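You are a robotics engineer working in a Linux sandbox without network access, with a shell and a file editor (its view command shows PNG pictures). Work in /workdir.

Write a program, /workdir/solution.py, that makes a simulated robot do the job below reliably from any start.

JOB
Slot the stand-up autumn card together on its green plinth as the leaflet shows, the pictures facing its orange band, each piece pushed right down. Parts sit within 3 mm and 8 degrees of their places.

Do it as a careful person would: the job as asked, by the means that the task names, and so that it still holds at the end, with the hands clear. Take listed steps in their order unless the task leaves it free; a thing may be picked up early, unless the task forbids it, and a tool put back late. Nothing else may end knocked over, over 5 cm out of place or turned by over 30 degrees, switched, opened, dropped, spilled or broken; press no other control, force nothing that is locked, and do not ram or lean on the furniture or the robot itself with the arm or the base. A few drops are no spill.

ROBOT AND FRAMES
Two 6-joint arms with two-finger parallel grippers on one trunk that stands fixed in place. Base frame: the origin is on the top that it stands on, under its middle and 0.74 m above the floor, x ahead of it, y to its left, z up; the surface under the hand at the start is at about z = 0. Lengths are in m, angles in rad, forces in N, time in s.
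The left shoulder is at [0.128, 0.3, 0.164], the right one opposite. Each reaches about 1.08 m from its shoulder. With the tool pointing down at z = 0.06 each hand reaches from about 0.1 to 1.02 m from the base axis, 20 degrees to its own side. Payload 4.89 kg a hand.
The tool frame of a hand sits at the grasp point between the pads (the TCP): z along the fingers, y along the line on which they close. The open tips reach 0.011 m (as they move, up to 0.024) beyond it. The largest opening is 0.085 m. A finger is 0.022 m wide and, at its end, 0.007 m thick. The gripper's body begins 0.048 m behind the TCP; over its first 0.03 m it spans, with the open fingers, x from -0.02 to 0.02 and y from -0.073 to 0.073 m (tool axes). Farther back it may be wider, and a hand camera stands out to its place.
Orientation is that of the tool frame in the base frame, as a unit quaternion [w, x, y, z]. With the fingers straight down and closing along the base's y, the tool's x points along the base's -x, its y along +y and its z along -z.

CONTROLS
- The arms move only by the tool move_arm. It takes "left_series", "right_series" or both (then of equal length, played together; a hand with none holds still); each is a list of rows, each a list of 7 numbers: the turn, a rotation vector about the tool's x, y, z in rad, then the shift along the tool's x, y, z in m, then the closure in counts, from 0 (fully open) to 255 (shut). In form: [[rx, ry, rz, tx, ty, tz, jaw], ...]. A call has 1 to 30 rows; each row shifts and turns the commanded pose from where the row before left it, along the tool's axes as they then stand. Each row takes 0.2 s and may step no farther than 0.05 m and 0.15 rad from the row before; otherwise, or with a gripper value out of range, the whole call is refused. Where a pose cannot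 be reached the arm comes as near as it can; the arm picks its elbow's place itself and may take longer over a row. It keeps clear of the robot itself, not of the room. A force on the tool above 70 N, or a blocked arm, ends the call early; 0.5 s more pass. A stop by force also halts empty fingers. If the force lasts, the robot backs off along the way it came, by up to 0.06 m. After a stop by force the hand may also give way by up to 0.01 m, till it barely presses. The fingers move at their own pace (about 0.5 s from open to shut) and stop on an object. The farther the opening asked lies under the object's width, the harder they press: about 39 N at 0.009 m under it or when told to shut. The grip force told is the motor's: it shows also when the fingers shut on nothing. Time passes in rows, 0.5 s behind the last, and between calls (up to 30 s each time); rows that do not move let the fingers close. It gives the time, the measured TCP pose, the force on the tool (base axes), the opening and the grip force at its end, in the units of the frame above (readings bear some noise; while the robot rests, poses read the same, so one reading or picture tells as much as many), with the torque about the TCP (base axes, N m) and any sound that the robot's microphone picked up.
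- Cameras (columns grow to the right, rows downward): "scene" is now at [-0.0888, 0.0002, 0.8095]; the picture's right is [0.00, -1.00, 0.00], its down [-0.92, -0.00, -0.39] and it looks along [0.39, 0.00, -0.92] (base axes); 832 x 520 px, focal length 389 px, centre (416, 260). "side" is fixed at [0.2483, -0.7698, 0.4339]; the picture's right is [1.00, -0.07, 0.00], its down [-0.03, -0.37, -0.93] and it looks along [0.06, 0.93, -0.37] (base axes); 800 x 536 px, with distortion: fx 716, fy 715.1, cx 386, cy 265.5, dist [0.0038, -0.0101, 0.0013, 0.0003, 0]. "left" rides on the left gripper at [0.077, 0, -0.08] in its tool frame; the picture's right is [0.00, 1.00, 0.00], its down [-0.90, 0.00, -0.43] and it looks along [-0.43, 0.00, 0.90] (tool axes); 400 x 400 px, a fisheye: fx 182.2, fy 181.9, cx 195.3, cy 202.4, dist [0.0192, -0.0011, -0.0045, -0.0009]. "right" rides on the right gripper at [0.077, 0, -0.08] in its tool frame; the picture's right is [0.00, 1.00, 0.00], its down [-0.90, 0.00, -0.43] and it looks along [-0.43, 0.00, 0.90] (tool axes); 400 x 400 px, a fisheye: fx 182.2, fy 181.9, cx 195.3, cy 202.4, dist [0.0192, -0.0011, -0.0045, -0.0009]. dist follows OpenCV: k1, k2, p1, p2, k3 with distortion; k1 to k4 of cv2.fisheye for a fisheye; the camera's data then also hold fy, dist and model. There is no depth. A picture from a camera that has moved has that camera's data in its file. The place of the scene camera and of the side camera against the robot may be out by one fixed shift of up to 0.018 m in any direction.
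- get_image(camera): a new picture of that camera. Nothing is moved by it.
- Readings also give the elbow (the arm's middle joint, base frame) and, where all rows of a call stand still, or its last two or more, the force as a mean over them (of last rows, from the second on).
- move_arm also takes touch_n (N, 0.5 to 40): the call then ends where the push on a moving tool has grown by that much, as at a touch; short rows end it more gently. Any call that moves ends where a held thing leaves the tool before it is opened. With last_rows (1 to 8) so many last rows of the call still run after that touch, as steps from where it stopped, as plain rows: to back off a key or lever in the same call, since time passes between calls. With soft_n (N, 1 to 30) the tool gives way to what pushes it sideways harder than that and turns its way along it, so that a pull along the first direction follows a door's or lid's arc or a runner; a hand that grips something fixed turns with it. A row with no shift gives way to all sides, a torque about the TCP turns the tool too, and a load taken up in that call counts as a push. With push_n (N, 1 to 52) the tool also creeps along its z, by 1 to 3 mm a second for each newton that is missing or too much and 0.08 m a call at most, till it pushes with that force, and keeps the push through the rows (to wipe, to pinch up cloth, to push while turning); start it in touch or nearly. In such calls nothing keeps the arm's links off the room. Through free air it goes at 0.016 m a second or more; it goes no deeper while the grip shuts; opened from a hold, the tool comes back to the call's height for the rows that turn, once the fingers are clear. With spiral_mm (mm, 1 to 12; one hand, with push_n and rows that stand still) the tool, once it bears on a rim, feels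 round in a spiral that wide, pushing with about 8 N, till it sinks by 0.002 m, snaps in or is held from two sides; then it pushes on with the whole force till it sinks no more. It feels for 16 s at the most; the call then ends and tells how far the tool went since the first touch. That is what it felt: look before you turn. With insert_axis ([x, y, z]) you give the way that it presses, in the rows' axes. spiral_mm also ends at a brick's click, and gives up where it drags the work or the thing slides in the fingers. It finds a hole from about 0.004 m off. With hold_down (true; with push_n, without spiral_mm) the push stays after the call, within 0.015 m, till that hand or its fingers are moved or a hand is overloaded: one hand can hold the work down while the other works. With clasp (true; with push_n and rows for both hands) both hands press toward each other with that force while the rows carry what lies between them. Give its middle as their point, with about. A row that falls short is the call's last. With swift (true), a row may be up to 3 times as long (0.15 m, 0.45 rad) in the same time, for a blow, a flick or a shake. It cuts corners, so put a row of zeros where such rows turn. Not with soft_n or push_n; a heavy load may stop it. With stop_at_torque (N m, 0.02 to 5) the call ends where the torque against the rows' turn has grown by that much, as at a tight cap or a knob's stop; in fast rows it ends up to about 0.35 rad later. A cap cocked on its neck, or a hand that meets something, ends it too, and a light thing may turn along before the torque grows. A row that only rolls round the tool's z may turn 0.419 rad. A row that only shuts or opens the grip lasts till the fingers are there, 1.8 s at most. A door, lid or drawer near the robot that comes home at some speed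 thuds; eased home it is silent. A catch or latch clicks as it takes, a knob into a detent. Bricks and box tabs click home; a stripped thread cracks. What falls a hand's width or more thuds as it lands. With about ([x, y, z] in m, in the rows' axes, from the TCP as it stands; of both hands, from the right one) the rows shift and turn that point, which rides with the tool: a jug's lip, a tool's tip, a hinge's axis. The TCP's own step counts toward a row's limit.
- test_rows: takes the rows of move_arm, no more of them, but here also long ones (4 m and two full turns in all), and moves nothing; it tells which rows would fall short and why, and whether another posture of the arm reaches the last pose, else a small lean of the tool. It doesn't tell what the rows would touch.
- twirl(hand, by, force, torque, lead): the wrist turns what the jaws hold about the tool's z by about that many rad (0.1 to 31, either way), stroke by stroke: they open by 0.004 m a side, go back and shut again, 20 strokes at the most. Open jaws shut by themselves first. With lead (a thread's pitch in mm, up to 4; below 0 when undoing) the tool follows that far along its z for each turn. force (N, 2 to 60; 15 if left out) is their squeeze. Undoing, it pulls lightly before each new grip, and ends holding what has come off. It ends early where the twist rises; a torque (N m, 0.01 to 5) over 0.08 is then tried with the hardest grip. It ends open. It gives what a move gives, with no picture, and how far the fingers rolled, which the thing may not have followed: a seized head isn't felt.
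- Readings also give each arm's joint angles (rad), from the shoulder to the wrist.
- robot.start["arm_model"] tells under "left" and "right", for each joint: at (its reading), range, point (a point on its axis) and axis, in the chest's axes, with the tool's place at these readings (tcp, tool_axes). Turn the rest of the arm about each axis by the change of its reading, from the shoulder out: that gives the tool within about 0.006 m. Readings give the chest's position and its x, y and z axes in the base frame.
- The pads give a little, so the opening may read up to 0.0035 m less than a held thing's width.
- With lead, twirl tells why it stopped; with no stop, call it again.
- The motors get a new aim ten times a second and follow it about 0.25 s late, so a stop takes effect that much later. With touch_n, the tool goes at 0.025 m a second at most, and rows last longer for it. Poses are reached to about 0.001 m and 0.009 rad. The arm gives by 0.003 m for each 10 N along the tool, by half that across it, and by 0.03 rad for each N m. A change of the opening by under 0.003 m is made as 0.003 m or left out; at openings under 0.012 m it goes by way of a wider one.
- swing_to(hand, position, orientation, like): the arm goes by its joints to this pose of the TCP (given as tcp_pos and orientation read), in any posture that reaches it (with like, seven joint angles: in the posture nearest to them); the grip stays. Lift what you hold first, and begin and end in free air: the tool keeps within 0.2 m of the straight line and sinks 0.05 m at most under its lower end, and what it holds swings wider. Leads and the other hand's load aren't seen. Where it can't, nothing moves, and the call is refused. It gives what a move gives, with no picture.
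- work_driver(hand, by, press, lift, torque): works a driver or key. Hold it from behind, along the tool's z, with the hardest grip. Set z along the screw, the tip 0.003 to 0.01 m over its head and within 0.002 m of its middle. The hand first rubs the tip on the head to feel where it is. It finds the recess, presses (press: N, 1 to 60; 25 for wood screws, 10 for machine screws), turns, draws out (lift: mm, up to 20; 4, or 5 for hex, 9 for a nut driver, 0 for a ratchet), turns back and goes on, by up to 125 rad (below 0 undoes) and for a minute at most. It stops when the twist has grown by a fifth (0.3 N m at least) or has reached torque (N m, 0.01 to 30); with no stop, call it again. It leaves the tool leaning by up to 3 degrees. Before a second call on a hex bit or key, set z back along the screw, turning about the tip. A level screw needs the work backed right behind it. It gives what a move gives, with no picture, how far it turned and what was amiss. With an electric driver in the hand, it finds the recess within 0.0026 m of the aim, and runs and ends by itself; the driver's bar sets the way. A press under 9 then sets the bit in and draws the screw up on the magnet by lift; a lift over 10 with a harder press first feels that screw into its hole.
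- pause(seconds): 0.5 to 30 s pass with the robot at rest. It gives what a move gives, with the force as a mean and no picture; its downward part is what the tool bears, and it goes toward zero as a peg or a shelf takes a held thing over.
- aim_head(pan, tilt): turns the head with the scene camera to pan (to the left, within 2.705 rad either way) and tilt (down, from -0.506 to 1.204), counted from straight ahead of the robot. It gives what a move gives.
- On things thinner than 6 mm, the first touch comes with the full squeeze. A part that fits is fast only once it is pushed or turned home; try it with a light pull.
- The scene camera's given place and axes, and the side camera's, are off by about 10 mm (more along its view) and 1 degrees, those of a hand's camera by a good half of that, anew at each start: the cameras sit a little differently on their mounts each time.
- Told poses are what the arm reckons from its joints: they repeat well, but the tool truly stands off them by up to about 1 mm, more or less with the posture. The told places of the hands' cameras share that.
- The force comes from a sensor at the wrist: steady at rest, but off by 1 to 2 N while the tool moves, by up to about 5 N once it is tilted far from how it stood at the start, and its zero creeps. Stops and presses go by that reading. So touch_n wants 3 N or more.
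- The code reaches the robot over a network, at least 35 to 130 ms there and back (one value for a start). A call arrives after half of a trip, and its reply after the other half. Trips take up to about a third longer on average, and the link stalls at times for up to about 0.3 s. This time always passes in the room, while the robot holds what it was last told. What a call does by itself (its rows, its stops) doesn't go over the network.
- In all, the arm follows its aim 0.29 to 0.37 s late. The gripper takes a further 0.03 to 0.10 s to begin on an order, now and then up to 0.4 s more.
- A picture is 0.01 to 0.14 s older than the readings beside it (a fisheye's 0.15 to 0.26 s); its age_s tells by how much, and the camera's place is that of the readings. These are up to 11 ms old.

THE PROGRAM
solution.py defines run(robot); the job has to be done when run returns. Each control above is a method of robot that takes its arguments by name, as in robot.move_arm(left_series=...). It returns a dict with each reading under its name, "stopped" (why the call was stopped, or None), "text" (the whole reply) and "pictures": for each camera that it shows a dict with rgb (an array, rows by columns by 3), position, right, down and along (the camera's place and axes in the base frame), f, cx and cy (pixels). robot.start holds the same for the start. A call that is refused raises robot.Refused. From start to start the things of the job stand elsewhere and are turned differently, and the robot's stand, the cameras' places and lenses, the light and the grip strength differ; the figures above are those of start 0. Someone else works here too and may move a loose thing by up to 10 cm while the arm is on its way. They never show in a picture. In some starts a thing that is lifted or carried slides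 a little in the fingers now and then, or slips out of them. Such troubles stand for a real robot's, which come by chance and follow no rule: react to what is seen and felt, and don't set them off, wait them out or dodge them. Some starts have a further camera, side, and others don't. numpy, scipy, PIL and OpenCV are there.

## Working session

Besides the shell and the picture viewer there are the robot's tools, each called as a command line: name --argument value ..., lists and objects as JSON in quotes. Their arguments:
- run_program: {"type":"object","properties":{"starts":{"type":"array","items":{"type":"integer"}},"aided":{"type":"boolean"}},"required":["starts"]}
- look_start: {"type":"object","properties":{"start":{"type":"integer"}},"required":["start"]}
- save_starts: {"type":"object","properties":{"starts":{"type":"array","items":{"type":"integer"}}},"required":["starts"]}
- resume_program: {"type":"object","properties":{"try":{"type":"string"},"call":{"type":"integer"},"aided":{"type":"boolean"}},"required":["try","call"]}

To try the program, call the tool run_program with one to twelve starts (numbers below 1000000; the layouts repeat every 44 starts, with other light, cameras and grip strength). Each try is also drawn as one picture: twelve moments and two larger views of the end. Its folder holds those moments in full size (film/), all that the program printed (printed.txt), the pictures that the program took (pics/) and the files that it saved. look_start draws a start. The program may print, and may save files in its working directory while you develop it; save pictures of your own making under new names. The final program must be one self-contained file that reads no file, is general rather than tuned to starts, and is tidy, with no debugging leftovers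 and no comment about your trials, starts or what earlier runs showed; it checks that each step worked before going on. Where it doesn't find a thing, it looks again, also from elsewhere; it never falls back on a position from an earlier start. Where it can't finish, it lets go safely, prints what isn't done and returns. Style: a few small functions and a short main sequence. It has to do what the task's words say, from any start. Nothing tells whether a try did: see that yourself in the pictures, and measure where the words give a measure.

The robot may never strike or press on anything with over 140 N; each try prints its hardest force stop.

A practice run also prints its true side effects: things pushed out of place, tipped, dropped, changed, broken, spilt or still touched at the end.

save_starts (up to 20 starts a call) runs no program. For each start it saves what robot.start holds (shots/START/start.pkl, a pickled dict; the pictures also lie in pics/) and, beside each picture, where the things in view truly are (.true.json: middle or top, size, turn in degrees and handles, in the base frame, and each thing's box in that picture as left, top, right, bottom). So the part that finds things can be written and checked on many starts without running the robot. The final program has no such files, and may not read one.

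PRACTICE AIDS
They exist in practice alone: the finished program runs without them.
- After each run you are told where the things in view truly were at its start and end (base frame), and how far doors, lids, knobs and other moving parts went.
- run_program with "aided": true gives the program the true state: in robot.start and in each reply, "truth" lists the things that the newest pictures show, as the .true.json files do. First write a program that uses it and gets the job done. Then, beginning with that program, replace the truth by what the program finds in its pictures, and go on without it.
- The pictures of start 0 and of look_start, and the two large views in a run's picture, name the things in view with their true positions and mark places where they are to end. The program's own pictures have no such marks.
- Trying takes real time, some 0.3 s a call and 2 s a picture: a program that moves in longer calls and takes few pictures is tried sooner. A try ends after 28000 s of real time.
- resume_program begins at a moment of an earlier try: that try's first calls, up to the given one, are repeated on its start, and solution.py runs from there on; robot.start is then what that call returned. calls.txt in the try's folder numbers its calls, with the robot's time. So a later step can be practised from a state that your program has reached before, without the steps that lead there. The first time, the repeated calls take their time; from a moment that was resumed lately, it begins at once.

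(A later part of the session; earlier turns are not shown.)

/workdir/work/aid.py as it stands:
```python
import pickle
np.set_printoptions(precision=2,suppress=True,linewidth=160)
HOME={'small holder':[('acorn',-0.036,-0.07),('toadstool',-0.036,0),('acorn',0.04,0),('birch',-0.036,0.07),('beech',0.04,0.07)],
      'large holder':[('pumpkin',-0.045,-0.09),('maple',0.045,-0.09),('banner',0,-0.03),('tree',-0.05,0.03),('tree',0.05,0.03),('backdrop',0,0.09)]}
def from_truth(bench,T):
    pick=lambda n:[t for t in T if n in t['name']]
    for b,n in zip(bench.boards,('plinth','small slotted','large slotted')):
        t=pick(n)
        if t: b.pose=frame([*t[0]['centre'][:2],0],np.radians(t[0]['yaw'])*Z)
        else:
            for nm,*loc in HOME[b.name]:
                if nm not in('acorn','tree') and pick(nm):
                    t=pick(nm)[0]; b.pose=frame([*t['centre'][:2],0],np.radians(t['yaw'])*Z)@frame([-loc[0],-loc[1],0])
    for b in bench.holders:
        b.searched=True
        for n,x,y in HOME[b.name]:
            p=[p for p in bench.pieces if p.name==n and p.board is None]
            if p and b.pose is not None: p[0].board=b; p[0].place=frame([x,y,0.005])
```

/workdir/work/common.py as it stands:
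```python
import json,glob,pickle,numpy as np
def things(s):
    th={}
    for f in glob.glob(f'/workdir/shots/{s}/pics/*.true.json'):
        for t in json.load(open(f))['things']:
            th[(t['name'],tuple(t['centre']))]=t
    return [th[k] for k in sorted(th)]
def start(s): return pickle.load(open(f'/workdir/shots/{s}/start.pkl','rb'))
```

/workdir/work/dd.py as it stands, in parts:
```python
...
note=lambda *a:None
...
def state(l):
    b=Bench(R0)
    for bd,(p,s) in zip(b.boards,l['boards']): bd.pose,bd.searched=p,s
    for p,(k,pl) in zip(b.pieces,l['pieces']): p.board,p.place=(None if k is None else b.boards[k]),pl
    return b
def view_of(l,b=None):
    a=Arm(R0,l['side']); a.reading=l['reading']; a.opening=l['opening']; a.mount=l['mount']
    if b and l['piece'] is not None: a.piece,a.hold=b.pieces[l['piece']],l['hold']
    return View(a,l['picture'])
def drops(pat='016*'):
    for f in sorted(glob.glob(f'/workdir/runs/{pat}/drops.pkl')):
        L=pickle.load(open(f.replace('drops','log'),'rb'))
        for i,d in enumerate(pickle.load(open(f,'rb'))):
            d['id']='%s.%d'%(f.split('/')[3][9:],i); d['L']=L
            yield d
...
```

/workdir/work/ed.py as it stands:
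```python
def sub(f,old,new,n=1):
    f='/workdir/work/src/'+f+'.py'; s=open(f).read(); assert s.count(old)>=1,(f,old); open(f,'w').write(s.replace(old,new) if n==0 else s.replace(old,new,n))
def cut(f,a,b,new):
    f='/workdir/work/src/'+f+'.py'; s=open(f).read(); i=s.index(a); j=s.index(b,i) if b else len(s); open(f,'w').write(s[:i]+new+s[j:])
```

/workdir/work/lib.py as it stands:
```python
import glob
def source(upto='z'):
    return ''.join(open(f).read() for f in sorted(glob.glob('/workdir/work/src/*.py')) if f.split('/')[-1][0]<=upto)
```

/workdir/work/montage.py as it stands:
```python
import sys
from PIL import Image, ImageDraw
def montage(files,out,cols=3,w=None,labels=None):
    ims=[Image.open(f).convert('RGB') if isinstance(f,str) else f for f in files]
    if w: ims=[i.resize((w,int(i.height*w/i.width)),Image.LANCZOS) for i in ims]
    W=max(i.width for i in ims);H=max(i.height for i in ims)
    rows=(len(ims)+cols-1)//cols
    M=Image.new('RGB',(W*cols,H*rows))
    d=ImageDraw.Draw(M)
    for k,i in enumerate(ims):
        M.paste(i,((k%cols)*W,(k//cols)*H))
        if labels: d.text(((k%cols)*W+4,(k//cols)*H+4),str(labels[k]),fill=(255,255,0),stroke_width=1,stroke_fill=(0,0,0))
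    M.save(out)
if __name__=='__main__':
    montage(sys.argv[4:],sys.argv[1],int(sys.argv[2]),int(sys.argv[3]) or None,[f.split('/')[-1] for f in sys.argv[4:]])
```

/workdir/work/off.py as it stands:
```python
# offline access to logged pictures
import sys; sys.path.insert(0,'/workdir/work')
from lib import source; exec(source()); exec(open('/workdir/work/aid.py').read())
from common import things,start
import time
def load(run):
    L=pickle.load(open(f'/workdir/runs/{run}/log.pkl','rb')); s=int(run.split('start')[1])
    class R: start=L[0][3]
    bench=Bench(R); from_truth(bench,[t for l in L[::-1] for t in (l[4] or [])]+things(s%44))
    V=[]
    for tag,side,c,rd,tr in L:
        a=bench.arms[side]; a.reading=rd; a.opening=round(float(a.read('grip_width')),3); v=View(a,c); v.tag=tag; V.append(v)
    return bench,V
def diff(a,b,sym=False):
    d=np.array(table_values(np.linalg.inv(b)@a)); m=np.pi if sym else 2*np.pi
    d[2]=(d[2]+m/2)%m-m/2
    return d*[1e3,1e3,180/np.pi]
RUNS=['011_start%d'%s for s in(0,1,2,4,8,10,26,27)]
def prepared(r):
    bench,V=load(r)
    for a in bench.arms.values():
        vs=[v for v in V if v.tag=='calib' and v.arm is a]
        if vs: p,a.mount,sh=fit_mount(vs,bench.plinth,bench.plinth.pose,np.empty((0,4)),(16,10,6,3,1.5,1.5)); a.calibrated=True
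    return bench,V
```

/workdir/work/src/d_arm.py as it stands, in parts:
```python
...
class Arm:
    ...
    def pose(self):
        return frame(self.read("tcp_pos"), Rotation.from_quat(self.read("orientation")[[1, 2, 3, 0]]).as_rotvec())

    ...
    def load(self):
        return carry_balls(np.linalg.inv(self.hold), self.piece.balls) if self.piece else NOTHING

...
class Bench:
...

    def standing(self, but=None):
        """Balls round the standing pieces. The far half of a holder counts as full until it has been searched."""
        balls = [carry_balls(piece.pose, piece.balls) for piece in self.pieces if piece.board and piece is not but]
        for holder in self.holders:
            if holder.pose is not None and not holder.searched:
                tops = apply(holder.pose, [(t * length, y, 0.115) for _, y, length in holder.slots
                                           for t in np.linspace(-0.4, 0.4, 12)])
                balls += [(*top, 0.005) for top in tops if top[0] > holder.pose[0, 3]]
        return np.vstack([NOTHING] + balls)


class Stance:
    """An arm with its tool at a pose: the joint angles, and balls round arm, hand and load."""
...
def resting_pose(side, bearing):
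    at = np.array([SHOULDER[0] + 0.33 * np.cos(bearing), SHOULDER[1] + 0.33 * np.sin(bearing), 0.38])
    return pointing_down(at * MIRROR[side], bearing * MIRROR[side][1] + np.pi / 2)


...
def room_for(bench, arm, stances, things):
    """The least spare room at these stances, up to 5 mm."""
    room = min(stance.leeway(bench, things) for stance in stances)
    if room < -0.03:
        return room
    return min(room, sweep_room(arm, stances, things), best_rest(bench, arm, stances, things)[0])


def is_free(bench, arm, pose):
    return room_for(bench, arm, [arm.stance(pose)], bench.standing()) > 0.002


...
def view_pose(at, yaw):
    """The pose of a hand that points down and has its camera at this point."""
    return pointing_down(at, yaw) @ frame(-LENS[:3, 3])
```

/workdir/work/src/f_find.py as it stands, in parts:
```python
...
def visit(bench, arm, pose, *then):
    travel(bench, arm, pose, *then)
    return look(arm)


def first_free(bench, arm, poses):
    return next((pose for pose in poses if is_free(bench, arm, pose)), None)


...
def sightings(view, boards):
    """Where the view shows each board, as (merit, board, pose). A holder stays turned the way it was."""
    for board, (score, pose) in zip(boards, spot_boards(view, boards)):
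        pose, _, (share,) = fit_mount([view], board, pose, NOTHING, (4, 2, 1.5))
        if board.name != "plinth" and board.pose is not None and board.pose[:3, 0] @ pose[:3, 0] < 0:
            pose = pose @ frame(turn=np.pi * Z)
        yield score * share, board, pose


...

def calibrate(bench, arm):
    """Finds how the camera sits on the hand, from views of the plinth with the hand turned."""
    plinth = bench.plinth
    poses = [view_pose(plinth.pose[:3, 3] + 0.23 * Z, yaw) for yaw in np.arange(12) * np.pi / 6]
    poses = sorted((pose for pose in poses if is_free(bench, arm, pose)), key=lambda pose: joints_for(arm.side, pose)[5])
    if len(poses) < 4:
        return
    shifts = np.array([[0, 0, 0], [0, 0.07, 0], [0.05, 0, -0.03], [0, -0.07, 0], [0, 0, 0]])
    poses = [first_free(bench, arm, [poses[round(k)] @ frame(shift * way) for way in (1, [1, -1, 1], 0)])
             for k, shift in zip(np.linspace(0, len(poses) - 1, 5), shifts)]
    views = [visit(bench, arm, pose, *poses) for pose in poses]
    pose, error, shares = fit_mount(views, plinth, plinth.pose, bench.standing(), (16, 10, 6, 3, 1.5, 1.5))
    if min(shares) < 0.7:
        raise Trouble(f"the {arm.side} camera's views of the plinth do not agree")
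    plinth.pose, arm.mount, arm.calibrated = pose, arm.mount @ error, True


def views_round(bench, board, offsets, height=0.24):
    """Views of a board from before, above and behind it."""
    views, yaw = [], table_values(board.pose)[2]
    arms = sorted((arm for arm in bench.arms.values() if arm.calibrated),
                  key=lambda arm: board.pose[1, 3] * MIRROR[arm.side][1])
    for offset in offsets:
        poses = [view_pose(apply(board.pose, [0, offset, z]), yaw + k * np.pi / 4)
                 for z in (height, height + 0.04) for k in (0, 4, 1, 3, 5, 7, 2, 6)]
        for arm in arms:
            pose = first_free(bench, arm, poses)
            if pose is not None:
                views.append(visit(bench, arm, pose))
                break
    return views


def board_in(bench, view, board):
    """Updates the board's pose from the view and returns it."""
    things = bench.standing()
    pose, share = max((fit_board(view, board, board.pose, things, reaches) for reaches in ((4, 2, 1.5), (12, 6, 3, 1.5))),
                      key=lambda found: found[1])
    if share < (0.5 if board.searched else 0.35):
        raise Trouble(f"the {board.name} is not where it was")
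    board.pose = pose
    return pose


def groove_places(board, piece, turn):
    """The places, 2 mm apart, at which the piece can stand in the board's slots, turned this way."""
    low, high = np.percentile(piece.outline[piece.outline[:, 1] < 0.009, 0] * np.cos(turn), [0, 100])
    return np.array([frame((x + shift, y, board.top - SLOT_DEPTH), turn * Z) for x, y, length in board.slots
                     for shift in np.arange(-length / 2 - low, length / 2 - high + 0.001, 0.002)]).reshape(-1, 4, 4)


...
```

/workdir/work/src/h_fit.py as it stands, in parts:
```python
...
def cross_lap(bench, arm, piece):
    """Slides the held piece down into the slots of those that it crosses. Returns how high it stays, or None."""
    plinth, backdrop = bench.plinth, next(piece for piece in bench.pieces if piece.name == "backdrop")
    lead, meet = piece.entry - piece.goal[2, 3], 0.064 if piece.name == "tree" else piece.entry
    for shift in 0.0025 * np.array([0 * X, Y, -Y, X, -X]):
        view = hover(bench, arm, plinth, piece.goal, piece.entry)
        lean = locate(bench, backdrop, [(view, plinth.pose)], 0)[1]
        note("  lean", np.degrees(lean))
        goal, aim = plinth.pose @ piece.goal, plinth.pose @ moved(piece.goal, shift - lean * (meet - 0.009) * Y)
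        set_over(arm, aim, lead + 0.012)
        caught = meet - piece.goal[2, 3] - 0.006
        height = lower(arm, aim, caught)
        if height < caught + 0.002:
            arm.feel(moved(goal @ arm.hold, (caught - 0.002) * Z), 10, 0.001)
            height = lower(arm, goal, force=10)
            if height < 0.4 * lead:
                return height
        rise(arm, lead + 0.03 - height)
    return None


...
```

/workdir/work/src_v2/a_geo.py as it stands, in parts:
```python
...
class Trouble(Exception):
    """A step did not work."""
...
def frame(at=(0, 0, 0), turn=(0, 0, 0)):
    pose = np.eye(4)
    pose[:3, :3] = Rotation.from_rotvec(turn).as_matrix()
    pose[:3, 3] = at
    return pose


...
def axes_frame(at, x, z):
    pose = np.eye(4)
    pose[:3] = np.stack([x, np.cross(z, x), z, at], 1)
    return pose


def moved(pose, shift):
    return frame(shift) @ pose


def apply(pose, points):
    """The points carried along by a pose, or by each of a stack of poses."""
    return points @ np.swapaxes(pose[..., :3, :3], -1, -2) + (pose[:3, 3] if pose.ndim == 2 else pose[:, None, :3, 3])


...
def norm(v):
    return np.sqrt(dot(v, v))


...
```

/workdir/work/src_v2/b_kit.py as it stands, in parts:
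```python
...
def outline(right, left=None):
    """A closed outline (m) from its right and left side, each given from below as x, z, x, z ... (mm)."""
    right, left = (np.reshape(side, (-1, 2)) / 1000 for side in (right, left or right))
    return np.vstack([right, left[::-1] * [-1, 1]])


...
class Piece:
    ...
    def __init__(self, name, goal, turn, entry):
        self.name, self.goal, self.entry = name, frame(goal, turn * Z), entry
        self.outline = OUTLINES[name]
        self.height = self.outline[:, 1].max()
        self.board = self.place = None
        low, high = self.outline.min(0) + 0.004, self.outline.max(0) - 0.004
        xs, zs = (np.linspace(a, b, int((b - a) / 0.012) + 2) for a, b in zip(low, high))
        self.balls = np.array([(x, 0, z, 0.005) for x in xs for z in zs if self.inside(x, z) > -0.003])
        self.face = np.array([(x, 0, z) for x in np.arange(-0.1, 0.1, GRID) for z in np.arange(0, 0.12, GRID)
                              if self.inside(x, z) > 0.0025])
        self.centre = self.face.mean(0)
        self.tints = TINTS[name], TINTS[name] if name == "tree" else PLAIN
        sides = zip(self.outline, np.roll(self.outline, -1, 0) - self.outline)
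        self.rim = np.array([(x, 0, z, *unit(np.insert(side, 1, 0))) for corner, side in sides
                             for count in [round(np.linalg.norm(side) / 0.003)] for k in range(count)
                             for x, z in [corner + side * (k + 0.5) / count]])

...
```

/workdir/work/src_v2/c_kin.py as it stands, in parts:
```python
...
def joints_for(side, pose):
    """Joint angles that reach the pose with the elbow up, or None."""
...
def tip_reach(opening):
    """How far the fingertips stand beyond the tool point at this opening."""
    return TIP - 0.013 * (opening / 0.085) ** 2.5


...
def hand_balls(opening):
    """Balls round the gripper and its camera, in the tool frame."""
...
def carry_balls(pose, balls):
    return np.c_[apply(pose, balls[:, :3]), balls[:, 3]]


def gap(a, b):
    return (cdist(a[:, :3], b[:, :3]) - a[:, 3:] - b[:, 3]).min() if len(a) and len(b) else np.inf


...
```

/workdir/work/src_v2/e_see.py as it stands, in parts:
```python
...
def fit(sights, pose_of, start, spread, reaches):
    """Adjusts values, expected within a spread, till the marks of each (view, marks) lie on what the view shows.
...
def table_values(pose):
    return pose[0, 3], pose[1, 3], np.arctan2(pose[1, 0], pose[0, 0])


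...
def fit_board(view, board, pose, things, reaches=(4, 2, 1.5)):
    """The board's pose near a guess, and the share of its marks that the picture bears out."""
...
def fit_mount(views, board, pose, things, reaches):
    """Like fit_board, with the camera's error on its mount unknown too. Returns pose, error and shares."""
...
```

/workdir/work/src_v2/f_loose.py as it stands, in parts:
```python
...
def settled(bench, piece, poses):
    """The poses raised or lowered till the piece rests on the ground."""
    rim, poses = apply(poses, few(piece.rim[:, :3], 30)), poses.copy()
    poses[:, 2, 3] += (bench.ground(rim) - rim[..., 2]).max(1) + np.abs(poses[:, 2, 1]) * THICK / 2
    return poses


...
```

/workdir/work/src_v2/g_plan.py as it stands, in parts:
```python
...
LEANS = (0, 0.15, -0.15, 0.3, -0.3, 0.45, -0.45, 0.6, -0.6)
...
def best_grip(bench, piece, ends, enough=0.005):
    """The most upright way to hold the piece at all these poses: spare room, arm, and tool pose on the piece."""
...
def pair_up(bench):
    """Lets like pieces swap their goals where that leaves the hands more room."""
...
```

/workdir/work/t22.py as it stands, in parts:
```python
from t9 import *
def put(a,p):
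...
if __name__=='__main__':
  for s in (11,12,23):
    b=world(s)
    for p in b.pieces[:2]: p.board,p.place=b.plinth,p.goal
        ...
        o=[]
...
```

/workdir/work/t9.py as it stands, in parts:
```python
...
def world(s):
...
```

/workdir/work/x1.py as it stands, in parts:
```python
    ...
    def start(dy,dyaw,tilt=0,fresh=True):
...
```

```bash
cd /workdir/work; grep "see.*small" /workdir/runs/015_start13/notes.txt | head -12; cat > t24.py <<'E'
from dd import *
KEY={'plinth':'plinth','small holder':'small slotted','large holder':'large slotted'}
def true_pose(L,i,bd):
    for l in L[i:i+3]+L[max(0,i-3):i][::-1]:
        for t in l['truth'] or []:
            if KEY[bd.name] in t['name']: return frame([*t['centre'][:2],0],np.radians(t['yaw'])*Z)
def diff(a,b):
    d=np.array(table_values(np.linalg.inv(b)@a)); d[2]=(d[2]+np.pi/2)%np.pi-np.pi/2
    return d*[1e3,1e3,57.3]
if __name__=='__main__':
  for f in sorted(glob.glob('/workdir/runs/01[56]*/log.pkl')):
    L=pickle.load(open(f,'rb'))
    i=next(i for i,l in enumerate(L) if all(p is not None for p,s in l['boards']) and i>2)
    b=state(L[i]); o=[]
    for bd in b.boards:
        T=next(t for t in (true_pose(L,k,bd) for k in range(0,20,2)) if t is not None)
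        o.append(diff(bd.pose,T))
    print(f.split('/')[3],i,*[np.round(x) for x in o])
E
OMP_NUM_THREADS=1 python t24.py
```

```text
 109.1   see 61 small holder 0.63 [ 1.4  8.5 -1.2]
 109.1   see 61 small holder 0.56 [ 2.1  0.6 -0.1]
 109.1   see 61 small holder 0.55 [ 0.3  0.6 -0.2]
 109.1   see 61 small holder 0.53 [-0.8 -0.2 -0. ]
 147.3   see 78 small holder 0.61 [ 0.2 -0.2  0.2]
 184.3   see 97 small holder 0.49 [-17.2   0.    0.1]
 264.4   see 145 small holder 0.69 [-4.4 -0.2 -0.2]
 285.8   see 162 small holder 0.89 [-1.6 -0.3  0.1]
 285.8   see 162 small holder 0.89 [-0.2  0.  -0. ]
 285.8   see 162 small holder 0.86 [0.7 0.8 0. ]
 285.8   see 162 small holder 0.84 [ 0.  -0.1 -0.1]
 330.0   see 180 small holder 0.70 [-1.6  1.2  0. ]
015_start0 3 [-5. -2. -0.] [-4. -1.  0.] [-2. -1. -1.]
015_start10 3 [-6.  3. -1.] [3. 3. 0.] [ 1.  4. -0.]
015_start11 3 [10.  6. -1.] [ 0. -6. -0.] [-3.  1. -1.]
015_start13 3 [ 4. -8. -0.] [-21.   9.   2.] [-5.  2. -1.]
015_start16 3 [-7.  4.  0.] [-9. -6.  1.] [-8. -6.  1.]
015_start21 3 [ 5. -6. -0.] [ -5. -11.  -0.] [-0. -5. -1.]
015_start24 3 [-4.  2.  0.] [-4. -5.  1.] [-1. -9. -0.]
015_start3 3 [ 3. -6. -0.] [4. 6. 1.] [3. 1. 0.]
015_start4 3 [-6.  2. -1.] [-4.  4.  1.] [ 4. -4. -1.]
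015_start5 3 [-8.  2.  1.] [6. 2. 1.] [-0. -9.  0.]
015_start7 3 [2. 4. 1.] [-4. -3.  1.] [ 1. -2. -0.]
015_start8 4 [ 4. -1.  1.] [ 1. -3.  1.] [3. 2. 0.]
016_start12 3 [-4.  3. -0.] [ -4. -11.   1.] [ 7. -3. -0.]
016_start14 3 [2. 8. 1.] [ -7. -11.   1.] [ 7. -5.  0.]
016_start17 3 [-1. -4. -0.] [ 4. -0. -0.] [-4.  0. -0.]
016_start18 4 [-5.  5.  0.] [-2. -1.  0.] [ 7.  1. -0.]
016_start19 3 [ 7.  1. -1.] [-3. -7. -1.] [0. 5. 0.]
016_start20 3 [-7.  4.  0.] [ 5.  7. -0.] [8. 5. 0.]
016_start22 3 [3. 2. 0.] [-7.  4.  0.] [ 0.  4. -0.]
016_start23 3 [-1.  3.  1.] [-12.   2.   1.] [ 4.  3. -0.]
016_start25 3 [-1. -0. -0.] [-1.  1.  0.] [ 3.  5. -0.]
016_start9 3 [ 1. -3.  0.] [-5. -3. -0.] [-3.  1. -0.]
```

```bash
cd /workdir/work; cat > t25.py <<'E'
from t24 import *
rng=np.random.default_rng(1)
def new_in(bench,view,board):
    things=bench.standing(); best=fit_board(view,board,board.pose,things)
    for shift in (0,0.015,-0.015,0.03,-0.03):
        if best[1]>0.8: break
        best=max(best,fit_board(view,board,board.pose@frame(shift*X),things,(12,6,3,1.5)),key=lambda f:f[1])
    return best
def old_in(bench,view,board):
    things=bench.standing()
    return max((fit_board(view, board, board.pose, things, reaches) for reaches in ((4, 2, 1.5), (12, 6, 3, 1.5))),key=lambda found: found[1])
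for f in sorted(glob.glob('/workdir/runs/01[56]*/log.pkl'))[int(sys.argv[1])::2]:
    L=pickle.load(open(f,'rb')); o=''
    idx=[i for i,l in enumerate(L) if all(p is not None for p,s in l['boards']) and not l['boards'][1][1]][-8:]
    for j,i in enumerate(idx):
        b=state(L[i]); bd=b.holders[j//4]; T=true_pose(L,i,bd); v=view_of(L[i]); bd.pose=T@frame([rng.uniform(-.025,.025),rng.uniform(-.012,.012),0],rng.uniform(-.04,.04)*Z)
        for fn in (old_in,new_in):
            p,s=fn(b,v,bd); e=norm(diff(p,T)[:2]); o+=' %s%.0f/%2.0f'%('*' if e>2.5 else ' ',e,s*100)
        o+=' |'
    print(f.split('/')[3][9:].ljust(2),o,flush=True)
E
export OMP_NUM_THREADS=1; (python t25.py 0 > /tmp/a.txt & python t25.py 1 > /tmp/b.txt; wait); cat /tmp/a.txt /tmp/b.txt
```

```text
0    0/87  0/87 | *29/48  0/74 |  0/80  0/80 | *18/55  0/92 |  2/70  2/70 |  2/66  2/66 |  1/63  1/63 |  1/69  1/69 |
11  *18/57  1/78 |  0/76  0/76 |  0/77  0/78 |  1/69  0/79 | *29/40  1/65 | *21/36  0/60 |  0/53  0/53 |  1/61  1/61 |
16   1/91  1/91 |  0/84  0/84 |  1/83  1/83 | *26/60  1/91 |  0/63  0/63 |  0/60  0/60 |  1/61  1/61 | *14/50  1/68 |
24  *15/57  1/85 | *21/52  1/77 | *13/53  0/81 |  0/86  0/86 |  1/49  1/51 |  1/52  1/52 |  1/57  1/58 | *21/36  1/56 |
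4   *19/57  1/87 |  1/73  1/73 |  0/77  0/77 |  0/88  0/88 | *27/44  1/55 |  0/56  0/56 |  1/64  1/64 |  1/71  1/71 |
7    2/93  2/91 |  1/78  1/78 |  0/79  0/80 |  1/84  1/84 | *10/48  1/62 |  1/59  1/60 |  0/63  0/63 |  1/71  1/71 |
12   1/89  1/89 |  0/67  0/68 | *32/50  1/78 |  1/85  1/85 |  0/60  0/61 |  1/49  1/51 |  1/58  1/58 |  1/61  1/62 |
17   1/86  1/86 |  1/81  1/81 |  1/84  1/84 |  1/88  1/88 |  1/59  1/62 | *9/44  0/63 | *26/39  0/62 |  1/68  1/68 |
19   2/85  2/85 |  1/68  1/68 |  2/82  2/82 |  2/85  2/84 |  0/66  0/68 |  0/60  0/60 | *26/37  0/63 |  1/67  1/69 |
22  *24/59  0/95 |  0/95  0/95 |  1/79  1/80 |  1/87  1/87 | *10/45  1/56 |  1/60  1/61 | *18/35  0/59 |  1/68  1/68 |
25   0/95  0/95 |  1/85  1/85 |  1/86  1/86 |  1/85  1/85 |  1/65  1/66 |  1/68  1/68 |  1/57  1/57 |  1/68  1/70 |
10   1/85  1/85 | *24/48  0/82 |  1/80  1/80 | *13/59  1/89 |  1/61  1/61 |  1/68  1/68 |  1/53  1/55 |  1/67  1/68 |
13  *27/62  1/90 |  1/92  1/92 |  1/79  1/79 |  1/82  1/82 | *26/45  1/53 |  1/56  1/57 |  0/59  0/59 |  1/61  1/61 |
21   1/78  1/79 |  1/69  1/70 |  0/68  0/68 |  0/84  0/84 |  1/58  1/58 |  1/55  1/55 |  0/55  0/57 | *39/41  0/61 |
3   *16/62  0/88 | *22/49  0/81 | *21/48  1/83 |  1/81  1/81 |  0/59  0/60 |  1/64  1/64 |  0/62  0/62 | *17/43  1/62 |
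5    1/92  1/92 |  1/79  1/79 | *25/53  0/79 |  1/84  1/84 | *23/48  0/67 |  0/53  0/53 |  1/62  1/62 |  1/70  1/71 |
8    0/89  0/89 |  0/81  0/81 | *22/57  1/84 |  1/91  1/91 | *23/45  1/56 |  1/54  1/54 |  1/49  1/49 |  0/54  0/54 |
14   1/87  1/87 |  1/70  1/70 | *27/45  0/72 |  0/92  0/92 |  1/71  1/72 |  0/57  0/57 |  1/61  1/62 |  1/67  1/67 |
18   1/87  1/87 |  1/79  1/79 |  1/72  1/72 |  1/85  1/85 |  1/61  1/62 |  0/60  0/60 | *34/36  0/53 |  1/61  1/61 |
20   0/90  0/90 |  0/83  0/83 |  0/79  0/81 |  0/87  0/87 |  0/60  0/63 |  0/68  0/69 | *31/44  0/63 |  1/69  0/71 |
23  *23/55  1/87 |  1/86  1/86 |  0/74  0/74 |  1/93  1/93 | *26/43  0/62 |  0/59  0/59 | *20/32  0/54 |  1/61  1/64 |
9   *19/60  1/91 |  1/84  1/84 |  1/86  1/86 |  1/81  1/81 |  0/63  0/64 |  1/63  1/65 |  1/64  1/65 |  1/57  1/60 |
```

```bash
cd /workdir/work; for b in plinth small large; do echo $b; grep -h "see .* $b" /workdir/runs/01[56]_*/notes.txt | awk '$1>135' | sed 's/ holder//' | awk '{print int($5*20)/20}' | sort -n | uniq -c | tr '\n' ';'; echo; done; grep "see .* " /workdir/runs/01[56]_*/notes.txt | sed 's/ holder//' | awk '$2>135 && $6<0.62' | cut -c15-110
```

```text
plinth
      1 0.2;      1 0.65;      1 0.7;      3 0.75;      6 0.8;     31 0.85;     39 0.9;     82 0.95;     26 1;
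small
      1 0.45;      2 0.6;      5 0.65;      4 0.7;      8 0.75;     23 0.8;     25 0.85;     59 0.9;     33 0.95;
large
      1 0.5;      3 0.6;      1 0.65;     10 0.7;     14 0.75;     33 0.8;     46 0.85;     46 0.9;     28 0.95;      2 1;
015_start11/notes.txt: 136.1   see 77 large 0.60 [-0.4  0.4  0.2]
015_start11/notes.txt: 136.1   see 77 large 0.54 [ 0.3 -0.2 -0.1]
015_start11/notes.txt: 136.1   see 77 large 0.61 [ 0.2  0.1 -0.1]
015_start11/notes.txt: 154.7   see 81 small 0.61 [-0.1  0.1 -0. ]
015_start13/notes.txt: 147.3   see 78 small 0.61 [ 0.2 -0.2  0.2]
015_start13/notes.txt: 184.3   see 97 small 0.49 [-17.2   0.    0.1]
016_start9/notes.txt: 522.2   see 337 plinth 0.20 [-0. -0.  0.]
```

```bash
cd /workdir/work; cat > e2.py <<'E'
from ed import *
cut('f_find','def board_in(','def groove_places(','''def refit(view, board, pose, things):
    """Like fit_board, also from guesses along the board's slots."""
    best = fit_board(view, board, pose, things)
    for shift in (0, 0.015, -0.015, 0.03, -0.03):
        if best[1] < 0.8:
            best = max(best, fit_board(view, board, pose @ frame(shift * X), things, (12, 6, 3, 1.5)), key=lambda fit: fit[1])
    return best


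def board_in(bench, view, board):
    """Updates the board's pose from the view and returns it."""
    if board is not bench.table:
        pose, share = refit(view, board, board.pose, bench.standing())
        if share < (0.55 if board.searched else 0.4):
            raise Trouble(f"the {board.name} is not where it was")
        board.pose = pose
    return board.pose


''')
sub('f_find','''        pose, _, (share,) = fit_mount([view], board, pose, NOTHING, (4, 2, 1.5))
''','''        if view.arm.calibrated:
            pose, share = refit(view, board, pose, NOTHING)
        else:
            pose, _, (share,) = fit_mount([view], board, pose, NOTHING, (4, 2, 1.5))
''')
cut('f_find','def calibrate(','def views_round(','''def calibrate(bench, arm, board):
    """Finds how the camera sits on the hand, from views of a board with the hand turned, if it is in reach."""
    poses = [view_pose(board.pose[:3, 3] + 0.23 * Z, yaw) for yaw in np.arange(12) * np.pi / 6]
    poses = sorted((pose for pose in poses if is_free(bench, arm, pose)), key=lambda pose: joints_for(arm.side, pose)[5])
    if arm.calibrated or len(poses) < 4:
        return
    shifts = np.array([[0, 0, 0], [0, 0.07, 0], [0.05, 0, -0.03], [0, -0.07, 0], [0, 0, 0]])
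    poses = [first_free(bench, arm, [poses[round(k)] @ frame(shift * way) for way in (1, [1, -1, 1], 0)])
             for k, shift in zip(np.linspace(0, len(poses) - 1, 5), shifts)]
    views = [visit(bench, arm, pose, *poses) for pose in poses]
    pose, error, shares = fit_mount(views, board, board.pose, bench.standing(), (16, 10, 6, 3, 1.5, 1.5))
    note("  calibrated", arm.side, board.name, np.array(shares) * 100)
    if min(shares) < (0.7 if board is bench.plinth else 0.6):
        raise Trouble(f"the {arm.side} camera's views of the {board.name} do not agree")
    board.pose, arm.mount, arm.calibrated = pose, arm.mount @ error, True


''')
sub('f_find','''def groove_places(board, piece, turn):
    """The places, 2 mm apart, at which the piece can stand in the board's slots, turned this way."""
    low, high = np.percentile(piece.outline[piece.outline[:, 1] < 0.009, 0] * np.cos(turn), [0, 100])
    return np.array([frame((x + shift, y, board.top - SLOT_DEPTH), turn * Z) for x, y, length in board.slots
                     for shift in np.arange(-length / 2 - low, length / 2 - high + 0.001, 0.002)]).reshape(-1, 4, 4)
''','''def groove_places(board, piece, turn, step=0.002, margin=0.0):
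    """The places, a step apart, at which the piece can stand in the board's slots, turned this way."""
    foot = piece.outline[piece.outline[:, 1] < 0.009, 0] * np.cos(turn)
    low, high = foot.min() - margin, foot.max() + margin
    return np.array([frame((x + shift, y, board.top - SLOT_DEPTH), turn * Z) for x, y, length in board.slots
                     for shift in np.arange(-length / 2 - low, length / 2 - high + 0.001, step)]).reshape(-1, 4, 4)
''')
sub('d_arm','''    def standing(self''','''    def clearance(self, balls):
        """How far the balls keep from the table and the boards."""
        rooms = [balls[:, 2]] + [norm(np.maximum(np.abs(apply(np.linalg.inv(board.pose), balls[:, :3]))
                                                 - [*board.size / 2, board.top], 0)) for board in self.boards]
        return np.min(rooms - balls[:, 3])

    def standing(self''')
sub('b_kit','''        self.board = self.place = None
''','''        self.board = self.place = self.lost = None
''')
E
python e2.py; cat > t26.py <<'E'
from dd import *
from t22 import put
GT=pickle.load(open('gt016.pkl','rb'))
def pinches(piece,tilts):
    spots={"banner":[((x,0,0.015),Z,0.03) for x in (-0.055,0.055)],"tree":[((-0.0055,0,z),X,0.061) for z in (0.05,0.02,0.07)],"backdrop":[]}.get(piece.name,[((0,0,0.006),X,0.028)])
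    for tilt,(at,way,width),side,flip in itertools.product(tilts,spots,(1,-1),(1,-1)):
        yield width,tilt,axes_frame(np.array(at,float),np.cross(flip*way,side*Y),side*Y)@frame(turn=tilt*Y)@frame(-tip_reach(width)*Z)
class R1: start=pickle.load(open('/workdir/shots/0/start.pkl','rb'))
for d in drops():
    b=state(d['L'][d['second']-1]); p=b.pieces[d['k']]; P=GT[d['id']]
    for a in b.arms.values(): a.reading=R1.start; put(a,resting_pose(a.side,0.2))
    S=settled(b,p,P[None])[0]; up=np.degrees(np.arccos(P[2,2])); flat=np.degrees(np.arccos(abs(P[2,1]))); o=''
    things=b.standing(); p.board,p.place=b.table,P
    if up<40:
        room,arm,g=best_grip(b,p,[P,b.plinth.pose@p.goal]); o+='grip %s %.0f'%(arm.side,room*1e3)
    else:
        for tilts in((0,),(0.25,-0.25)):
          for a in b.arms.values():
            best=(-9,0,0,0)
            for w,t,g in pinches(p,tilts):
                T=S@g
                if T[2,2]>-0.5: continue
                balls=carry_balls(T@frame((tip_reach(w)-tip_reach(w+0.012))*Z),hand_balls(w+0.012))
                r=(gap(balls,things),b.clearance(carry_balls(T@frame((tip_reach(w)-tip_reach(w+0.012)-0.003)*Z),hand_balls(w+0.012))),room_for(b,a,[Stance(a.side,T@frame(-z*Z),w+0.012) for z in(0.03,0.08,0.13)],things))
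                best=max(best,(min(r),*r))
            o+=' %s%s'%(a.side[0],np.round(np.array(best[1:]).clip(-.099,.099)*1e3).astype(int))
    print(d['id'],p.name,'up%.0f flat%.0f sunk%.1f'%(up,flat,(S-P)[2,3]*1e3),np.round(P[:3,3]*1e3),o)
E
OMP_NUM_THREADS=1 python t26.py
```

```text
12.0 acorn up1 flat89 sunk0.7 [ 207. -179.   14.] grip right 5
12.1 pumpkin up1 flat89 sunk9.9 [132. 282.   5.] grip right 5
12.2 toadstool up0 flat90 sunk10.6 [314. -77.   3.] grip right 5
12.3 maple up0 flat90 sunk-0.1 [141. 179.  15.] grip left 5
12.4 beech up91 flat2 sunk0.5 [336. -41.  17.]  l[15  5  5] r[15  5  5] l[8 4 5] r[8 4 5]
12.5 tree up96 flat16 sunk-0.9 [251. 122.  18.]  l[13  8  5] r[13  8  5] l[15  8  5] r[15  8  5]
12.6 tree up0 flat90 sunk9.9 [251. 284.   5.] grip left 5
12.7 banner up1 flat90 sunk-2.9 [227. 169.  19.] grip left 5
14.0 acorn up0 flat90 sunk0.4 [293. -42.  14.] grip right 5
14.1 pumpkin up90 flat1 sunk-1.4 [358.  98.  17.]  l[95  5  5] r[95  5  5] l[99  3  5] r[99  3  5]
14.2 tree up0 flat90 sunk0.2 [257.  84.  14.] grip left 5
14.3 banner up1 flat90 sunk-0.6 [288. 264.  16.] grip left 5
17.0 acorn up1 flat89 sunk-1.5 [ 282. -252.   17.] grip right 5
17.1 birch up90 flat0 sunk-1.4 [ 305. -130.   18.]  l[24  5  5] r[24  5  5] l[16  6  5] r[16  6  5]
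17.2 maple up113 flat27 sunk-0.1 [221. 180.  49.]  l[ 6 26  5] r[ 6 26  5] l[ 8 28  5] r[ 8 28  5]
17.3 tree up91 flat24 sunk0.2 [359. 137.  17.]  l[ -8  -1 -10] r[ -8  -1 -10] l[ 3 -1  1] r[ 3 -1  1]
18.0 acorn up91 flat1 sunk-1.0 [320. 319.   3.]  l[25  5  5] r[25  5 -3] l[5 3 5] r[5 3 5]
18.1 pumpkin up62 flat89 sunk-1.3 [335. 596.   9.]  l[0 0 0] r[0 0 0] l[0 0 0] r[0 0 0]
18.2 toadstool up0 flat90 sunk9.5 [237. 256.   6.] grip left 5
18.3 maple up90 flat1 sunk-0.7 [263. 592.   2.]  l[26 -5  5] r[ 26  -5 -99] l[15 -5  5] r[ 33  -5 -99]
18.4 tree up90 flat1 sunk-0.4 [428. 549.   3.]  l[55  5  5] r[ 81   5 -99] l[34  3  5] r[ 78   3 -99]
18.5 banner up89 flat1 sunk-0.8 [330. 523.  16.]  l[24  5  5] r[ 24   5 -99] l[36  3  5] r[-18   3 -16]
19.0 toadstool up0 flat90 sunk0.1 [226. -73.  14.] grip right 5
19.1 maple up76 flat18 sunk0.4 [249.  37.   3.]  l[39  1  5] r[39  1  5] l[32  3  5] r[32  3  5]
19.2 tree up90 flat0 sunk-0.7 [386.  96.  17.]  l[62  5  5] r[62  5  5] l[99  6  5] r[99  6  5]
19.3 tree up107 flat17 sunk-0.9 [373. 175.  52.]  l[15 31  5] r[15 31  5] l[17 33  5] r[17 33  5]
20.0 acorn up0 flat90 sunk-0.2 [444. -64.  14.] grip right 5
20.1 acorn up1 flat89 sunk-2.9 [303. -99.   3.] grip right 5
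20.2 beech up2 flat88 sunk0.9 [ 363. -105.   13.] grip right 5
20.3 banner up0 flat90 sunk0.2 [364. 153.  15.] grip left 5
22.0 pumpkin up1 flat89 sunk10.2 [302. -59.   4.] grip right 5
22.1 beech up102 flat15 sunk-0.0 [ 401. -232.   19.]  l[63  4  5] r[63  4  5] l[46  5  5] r[46  5  5]
22.2 tree up82 flat8 sunk-0.9 [415. -42.   2.]  l[84 13  5] r[84 13  5] l[86 10  5] r[86 10  5]
22.3 tree up101 flat11 sunk0.0 [195. -77.  24.]  l[9 5 5] r[9 5 5] l[ 7 12  5] r[ 7 12  5]
22.4 banner up0 flat90 sunk10.5 [319. 198.   5.] grip left 5
23.0 acorn up95 flat89 sunk-0.1 [ 284. -183.   16.]  l[0 0 0] r[0 0 0] l[0 0 0] r[0 0 0]
25.0 acorn up0 flat90 sunk-1.4 [175. -27.  15.] grip right 5
25.1 tree up92 flat16 sunk-0.8 [225.  65.  15.]  l[-7 -4  5] r[-7 -4  5] l[-7 -5  1] r[-7 -5  1]
25.2 banner up1 flat89 sunk-2.9 [271. 189.  18.] grip left 5
9.0 acorn up1 flat90 sunk-0.7 [ 340. -197.   16.] grip right -10
9.1 pumpkin up0 flat90 sunk9.5 [272.   6.   5.] grip left 5
9.2 toadstool up1 flat89 sunk9.6 [ 278. -240.    6.] grip right 5
9.3 birch up1 flat89 sunk-0.3 [ 332. -128.    0.] grip right 5
9.4 maple up100 flat26 sunk-1.5 [256. 176.  22.]  l[-5  8  5] r[-5  8  5] l[-3  7  5] r[-3  7  5]
9.5 beech up103 flat14 sunk-0.5 [ 362. -268.   21.]  l[99  5  5] r[99  5  5] l[99  6  5] r[99  6  5]
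9.6 backdrop up10 flat80 sunk-0.3 [227. -65.  15.] grip right 5
9.7 tree up2 flat88 sunk9.2 [392. 290.   6.] grip left 5
9.8 tree up90 flat9 sunk6.3 [265.  40.   7.]  l[32  8  5] r[32  8  5] l[36  6  5] r[36  6  5]
9.9 banner up92 flat3 sunk0.2 [327. 214.  20.]  l[99  8  5] r[99  8  5] l[99  6  5] r[99  6  5]
```

```bash
cd /workdir/work; cat > t27.py <<'E'
from t9 import *
import off
def rooms(s,shift=(0,0,0)):
    b=world(s); b.plinth.pose=moved(b.plinth.pose,shift); o=[]
    for p in b.pieces:
        room,arm,g=best_grip(b,p,[b.plinth.pose@p.goal])
        o.append(arm.side[0]+'%d'%round(abs(np.arcsin(g[0,2]))/0.15)+('' if room>0.004 else '(%.0f)'%(room*1e3)))
        p.board,p.place=b.plinth,p.goal
    return o
print(*rooms(1))
off.LEANS=LEANS+(0.75,-0.75,0.9,-0.9)
print(*rooms(1))
for sh in [(0.04,0,0),(0.08,0,0),(0.12,0,0),(0,-0.04,0),(0.04,-0.03,0)]: print(sh,*rooms(1,sh))
E
OMP_NUM_THREADS=1 python t27.py; ls /workdir/shots/1/pics; python - <<'E'
import pickle
L=pickle.load(open('/workdir/runs/015_start0/log.pkl','rb'))
print(sorted({(l['opening'],round(l['reading'][l['side']+'_grip_width'],4),round(l['reading'][l['side']+'_gripper_force'])) for l in L}))
E
```

```text
l0 l4 l0 l2 l0 l1 l3 l4 l0 l4(-4) l2
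l0 l4 l0 l2 l0 l1 l3 l4 l0 l5(-0) l2
(0.04, 0, 0) l0 l0 l0 l0 l0 l0 l0 l2 l0 l2 l0
(0.08, 0, 0) l0 l0 l0 l0 l0 l0 l0 l0 l0 l1 l0
(0.12, 0, 0) l0 l0 l0 l0 l0 l0 l0 l0 l0 l0 l0
(0, -0.04, 0) l0 l2 l0 l0 l0 l0 l2 l2 l0 l5(1) l1
(0.04, -0.03, 0) l0 l0 l0 l0 l0 l0 l0 l1 l0 l2 l0
000_left.json
000_left.png
000_left.true.json
000_right.json
000_right.png
000_right.true.json
000_scene.json
000_scene.png
000_scene.true.json
000_side.json
000_side.png
000_side.true.json
[(0.0, 0.0028, 34), (0.0, 0.0028, 35), (0.0, 0.0031, 33), (0.0, 0.0031, 34), (0.024, 0.0235, 0), (0.024, 0.0241, 0), (0.024, 0.0244, 0), (0.085, 0.0851, 0)]
```

View /workdir/shots/1/pics/000_scene.png

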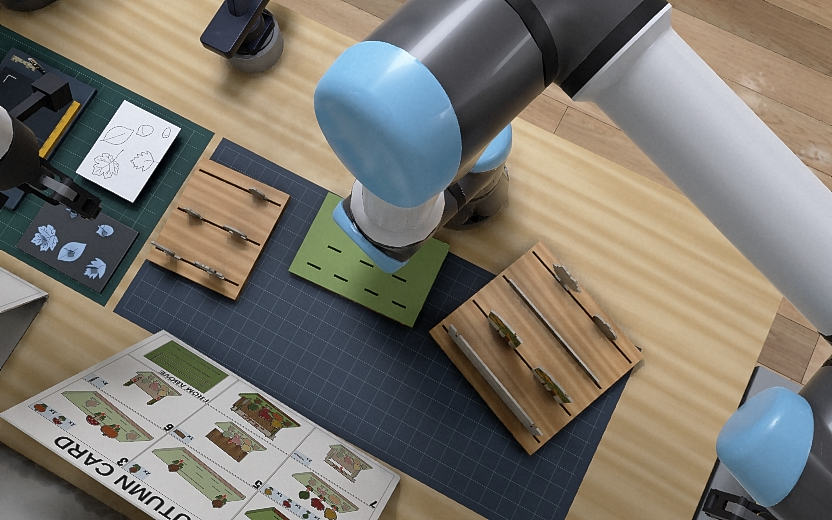

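```bash
cd /workdir/work; cat > t27.py <<'E'
from t9 import *
import off
def rooms(s,shift=(0,0,0)):
    b=world(s); b.plinth.pose=moved(b.plinth.pose,shift); o=[]
    for p in b.pieces:
        pair_up(b)
        room,arm,g=best_grip(b,p,[p.pose,b.plinth.pose@p.goal])
        o.append(arm.side[0]+'%d'%round(abs(np.arcsin(g[0,2]))/0.15)+('' if room>0.004 else '(%.0f)'%(room*1e3)))
        p.board,p.place=b.plinth,p.goal
    return o
if __name__=='__main__':
  for sh in [(0,0,0),(0.04,0,0),(0.06,0,0),(0.08,0,0),(0.1,0,0),(0.12,0,0),(0.14,0,0)]: print(sh,*rooms(1,sh))
  for s in range(44): print(s,*rooms(s))
E
time OMP_NUM_THREADS=1 python t27.py
```

```text
(0, 0, 0) l0 l4 l0 l2 l0 l1 l3 l4(3) l0(-2) l3(-10) l4(-21)
(0.04, 0, 0) l0 l0 l0 l0 l0 l0 l0 l2 l2(2) l4(2) l4(-15)
(0.06, 0, 0) l0 l0 l0 l0 l0 l0 l0 l1 l0 l2 l4(-7)
(0.08, 0, 0) l0 l0 l0 l0 l0 l0 l0 l0 l0 l1 l3(2)
(0.1, 0, 0) l0 l0 l0 l0 l0 l0 l0 l0 l0 l0 l0
(0.12, 0, 0) l0 l0 l0 l0 l0 l0 l0 l0 l0 l0 l0
(0.14, 0, 0) l0 l0 l0 l0 l0 l0 l0 l0 l0 l0 l0
0 l1(-3) l2 l2 r0 r0 l0 r0 l0 l0 l0 l0
1 l0 l4 l0 l2 l0 l1 l3 l4(3) l0(-2) l3(-10) l4(-21)
2 r1 r0 l2 r0 r0 l0 r0 l0 l0 l0 r0
3 r0 r0 l2 r0 r0 l0 r0 l0 l0 l0 l0
4 r2(0) r0 l2 r0 r0 l0 r0 l0 l0 l0 l0
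5 r0 r0 l1 r0 r0 l0 r0 l0 l0 l0 l0
6 r0 r0 l3 r0 r0 l0 r0 l0 l0 l0 l0
7 r1 r0 l1 r0 r0 l0 r0 l0 l0 l0 l0
8 l1 l0 l0 l0 l0 l0 l0 l0 l0 l0 l0
9 r1 r0 l0 r0 r0 l0 r0 l0 l0 l0 l0
10 l0 r2 l4(1) r0 r0 l1 r0 l0 l0 l0 l1
11 r1 r0 r0 r0 r0 l0 r0 l0 l0 l0 l0
12 r1 r0 r2 r0 r0 l0 r0 l0 l0 l0 l1
13 r0 r0 l0 r0 r0 l0 r0 l0 l0 l0 l0
14 r0 r1 l2 r0 r0 l0 r0 l0 l0 l0 l0
15 r0 r0 l0 r0 r0 l0 r0 l0 l0 l0 l0
16 r0 r0 l4(1) r0 r0 l0 r0 l0 l0 l0 l1(4)
17 r0 r0 l3 r0 r0 l0 r0 l0 l0 l0 l0
18 l0 l0 l0 l0 l0 l0 l0 l0 l0 l1 l1
19 r1 r1 l0 r0 r0 l0 r0 l0 l0 l0 l0
20 r0 r0 l0 r0 r0 l0 r0 l0 l0 l0 l0
21 l1 r2 l2 r0 r0 l0 r0 l0 l0 l0 l0
22 r0 r0 l0 r0 r0 l0 r0 l0 l0 l0 l0
23 r2 r3 r1 r0 r0 l0 r0 l0 l0 l0 l0
24 r0 r0 l1 r0 r0 l0 r0 l0 l0 l0 l0
25 r0 r0 l1 r0 r0 l0 r0 l0 l0 l0 l0
26 r1(-9) r1 r1 r0 r0 l0 r0 l0 l0 l0 l0
27 r1 r0 r3 r0 r0 l0 r0 l0 l0 l1 l0
28 r0 r0 l0 r0 r0 l0 r0 l0 l0 l0 l0
29 r1 r0 l4(1) r0 r0 l0 r0 l0 l0 l0 l1
30 r0 r0 l3(-2) r0 r0 l0 r0 l0 l0 l0 l1
31 r1 r0 l1 r0 r0 l0 r0 l0 l0 l0 l0
32 r1 r0 r0 r0 r0 l0 r0 l0 l0 l0 l0
33 r1 r0 r1 r0 r0 l0 r0 l0 l0 l0 l1
34 l1 r2 r2 r0 r0 l0 r0 l0 l0 l0 l0
35 r1 r0 l0 r0 r0 l0 r0 l0 l0 l0 l0
36 r2 r2 l0 r0 r0 l0 r0 l0 l0 l0 l0
37 r0 r0 l1 r0 r0 l3 r0 l0 l0 l0 l0
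38 r0 r0 l3 r0 r0 l0 r0 l0 l0 l0 l0
39 r0 r0 l1 r0 r0 l0 r0 l0 l0 l0 l0
40 r0 r0 l3(3) r0 r0 l0 r0 l0 l0 l0 l0
41 r0 r0 l2 r0 r0 l0 r0 l0 l0 l0 l0
42 r0 r0 l2 r0 r0 l0 r0 l0 l0 l0 l0
43 r1 r0 l0 r0 r0 l0 r0 l0 l0 l0 l0
real	0m51.054s
user	0m50.640s
sys	0m0.235s
```

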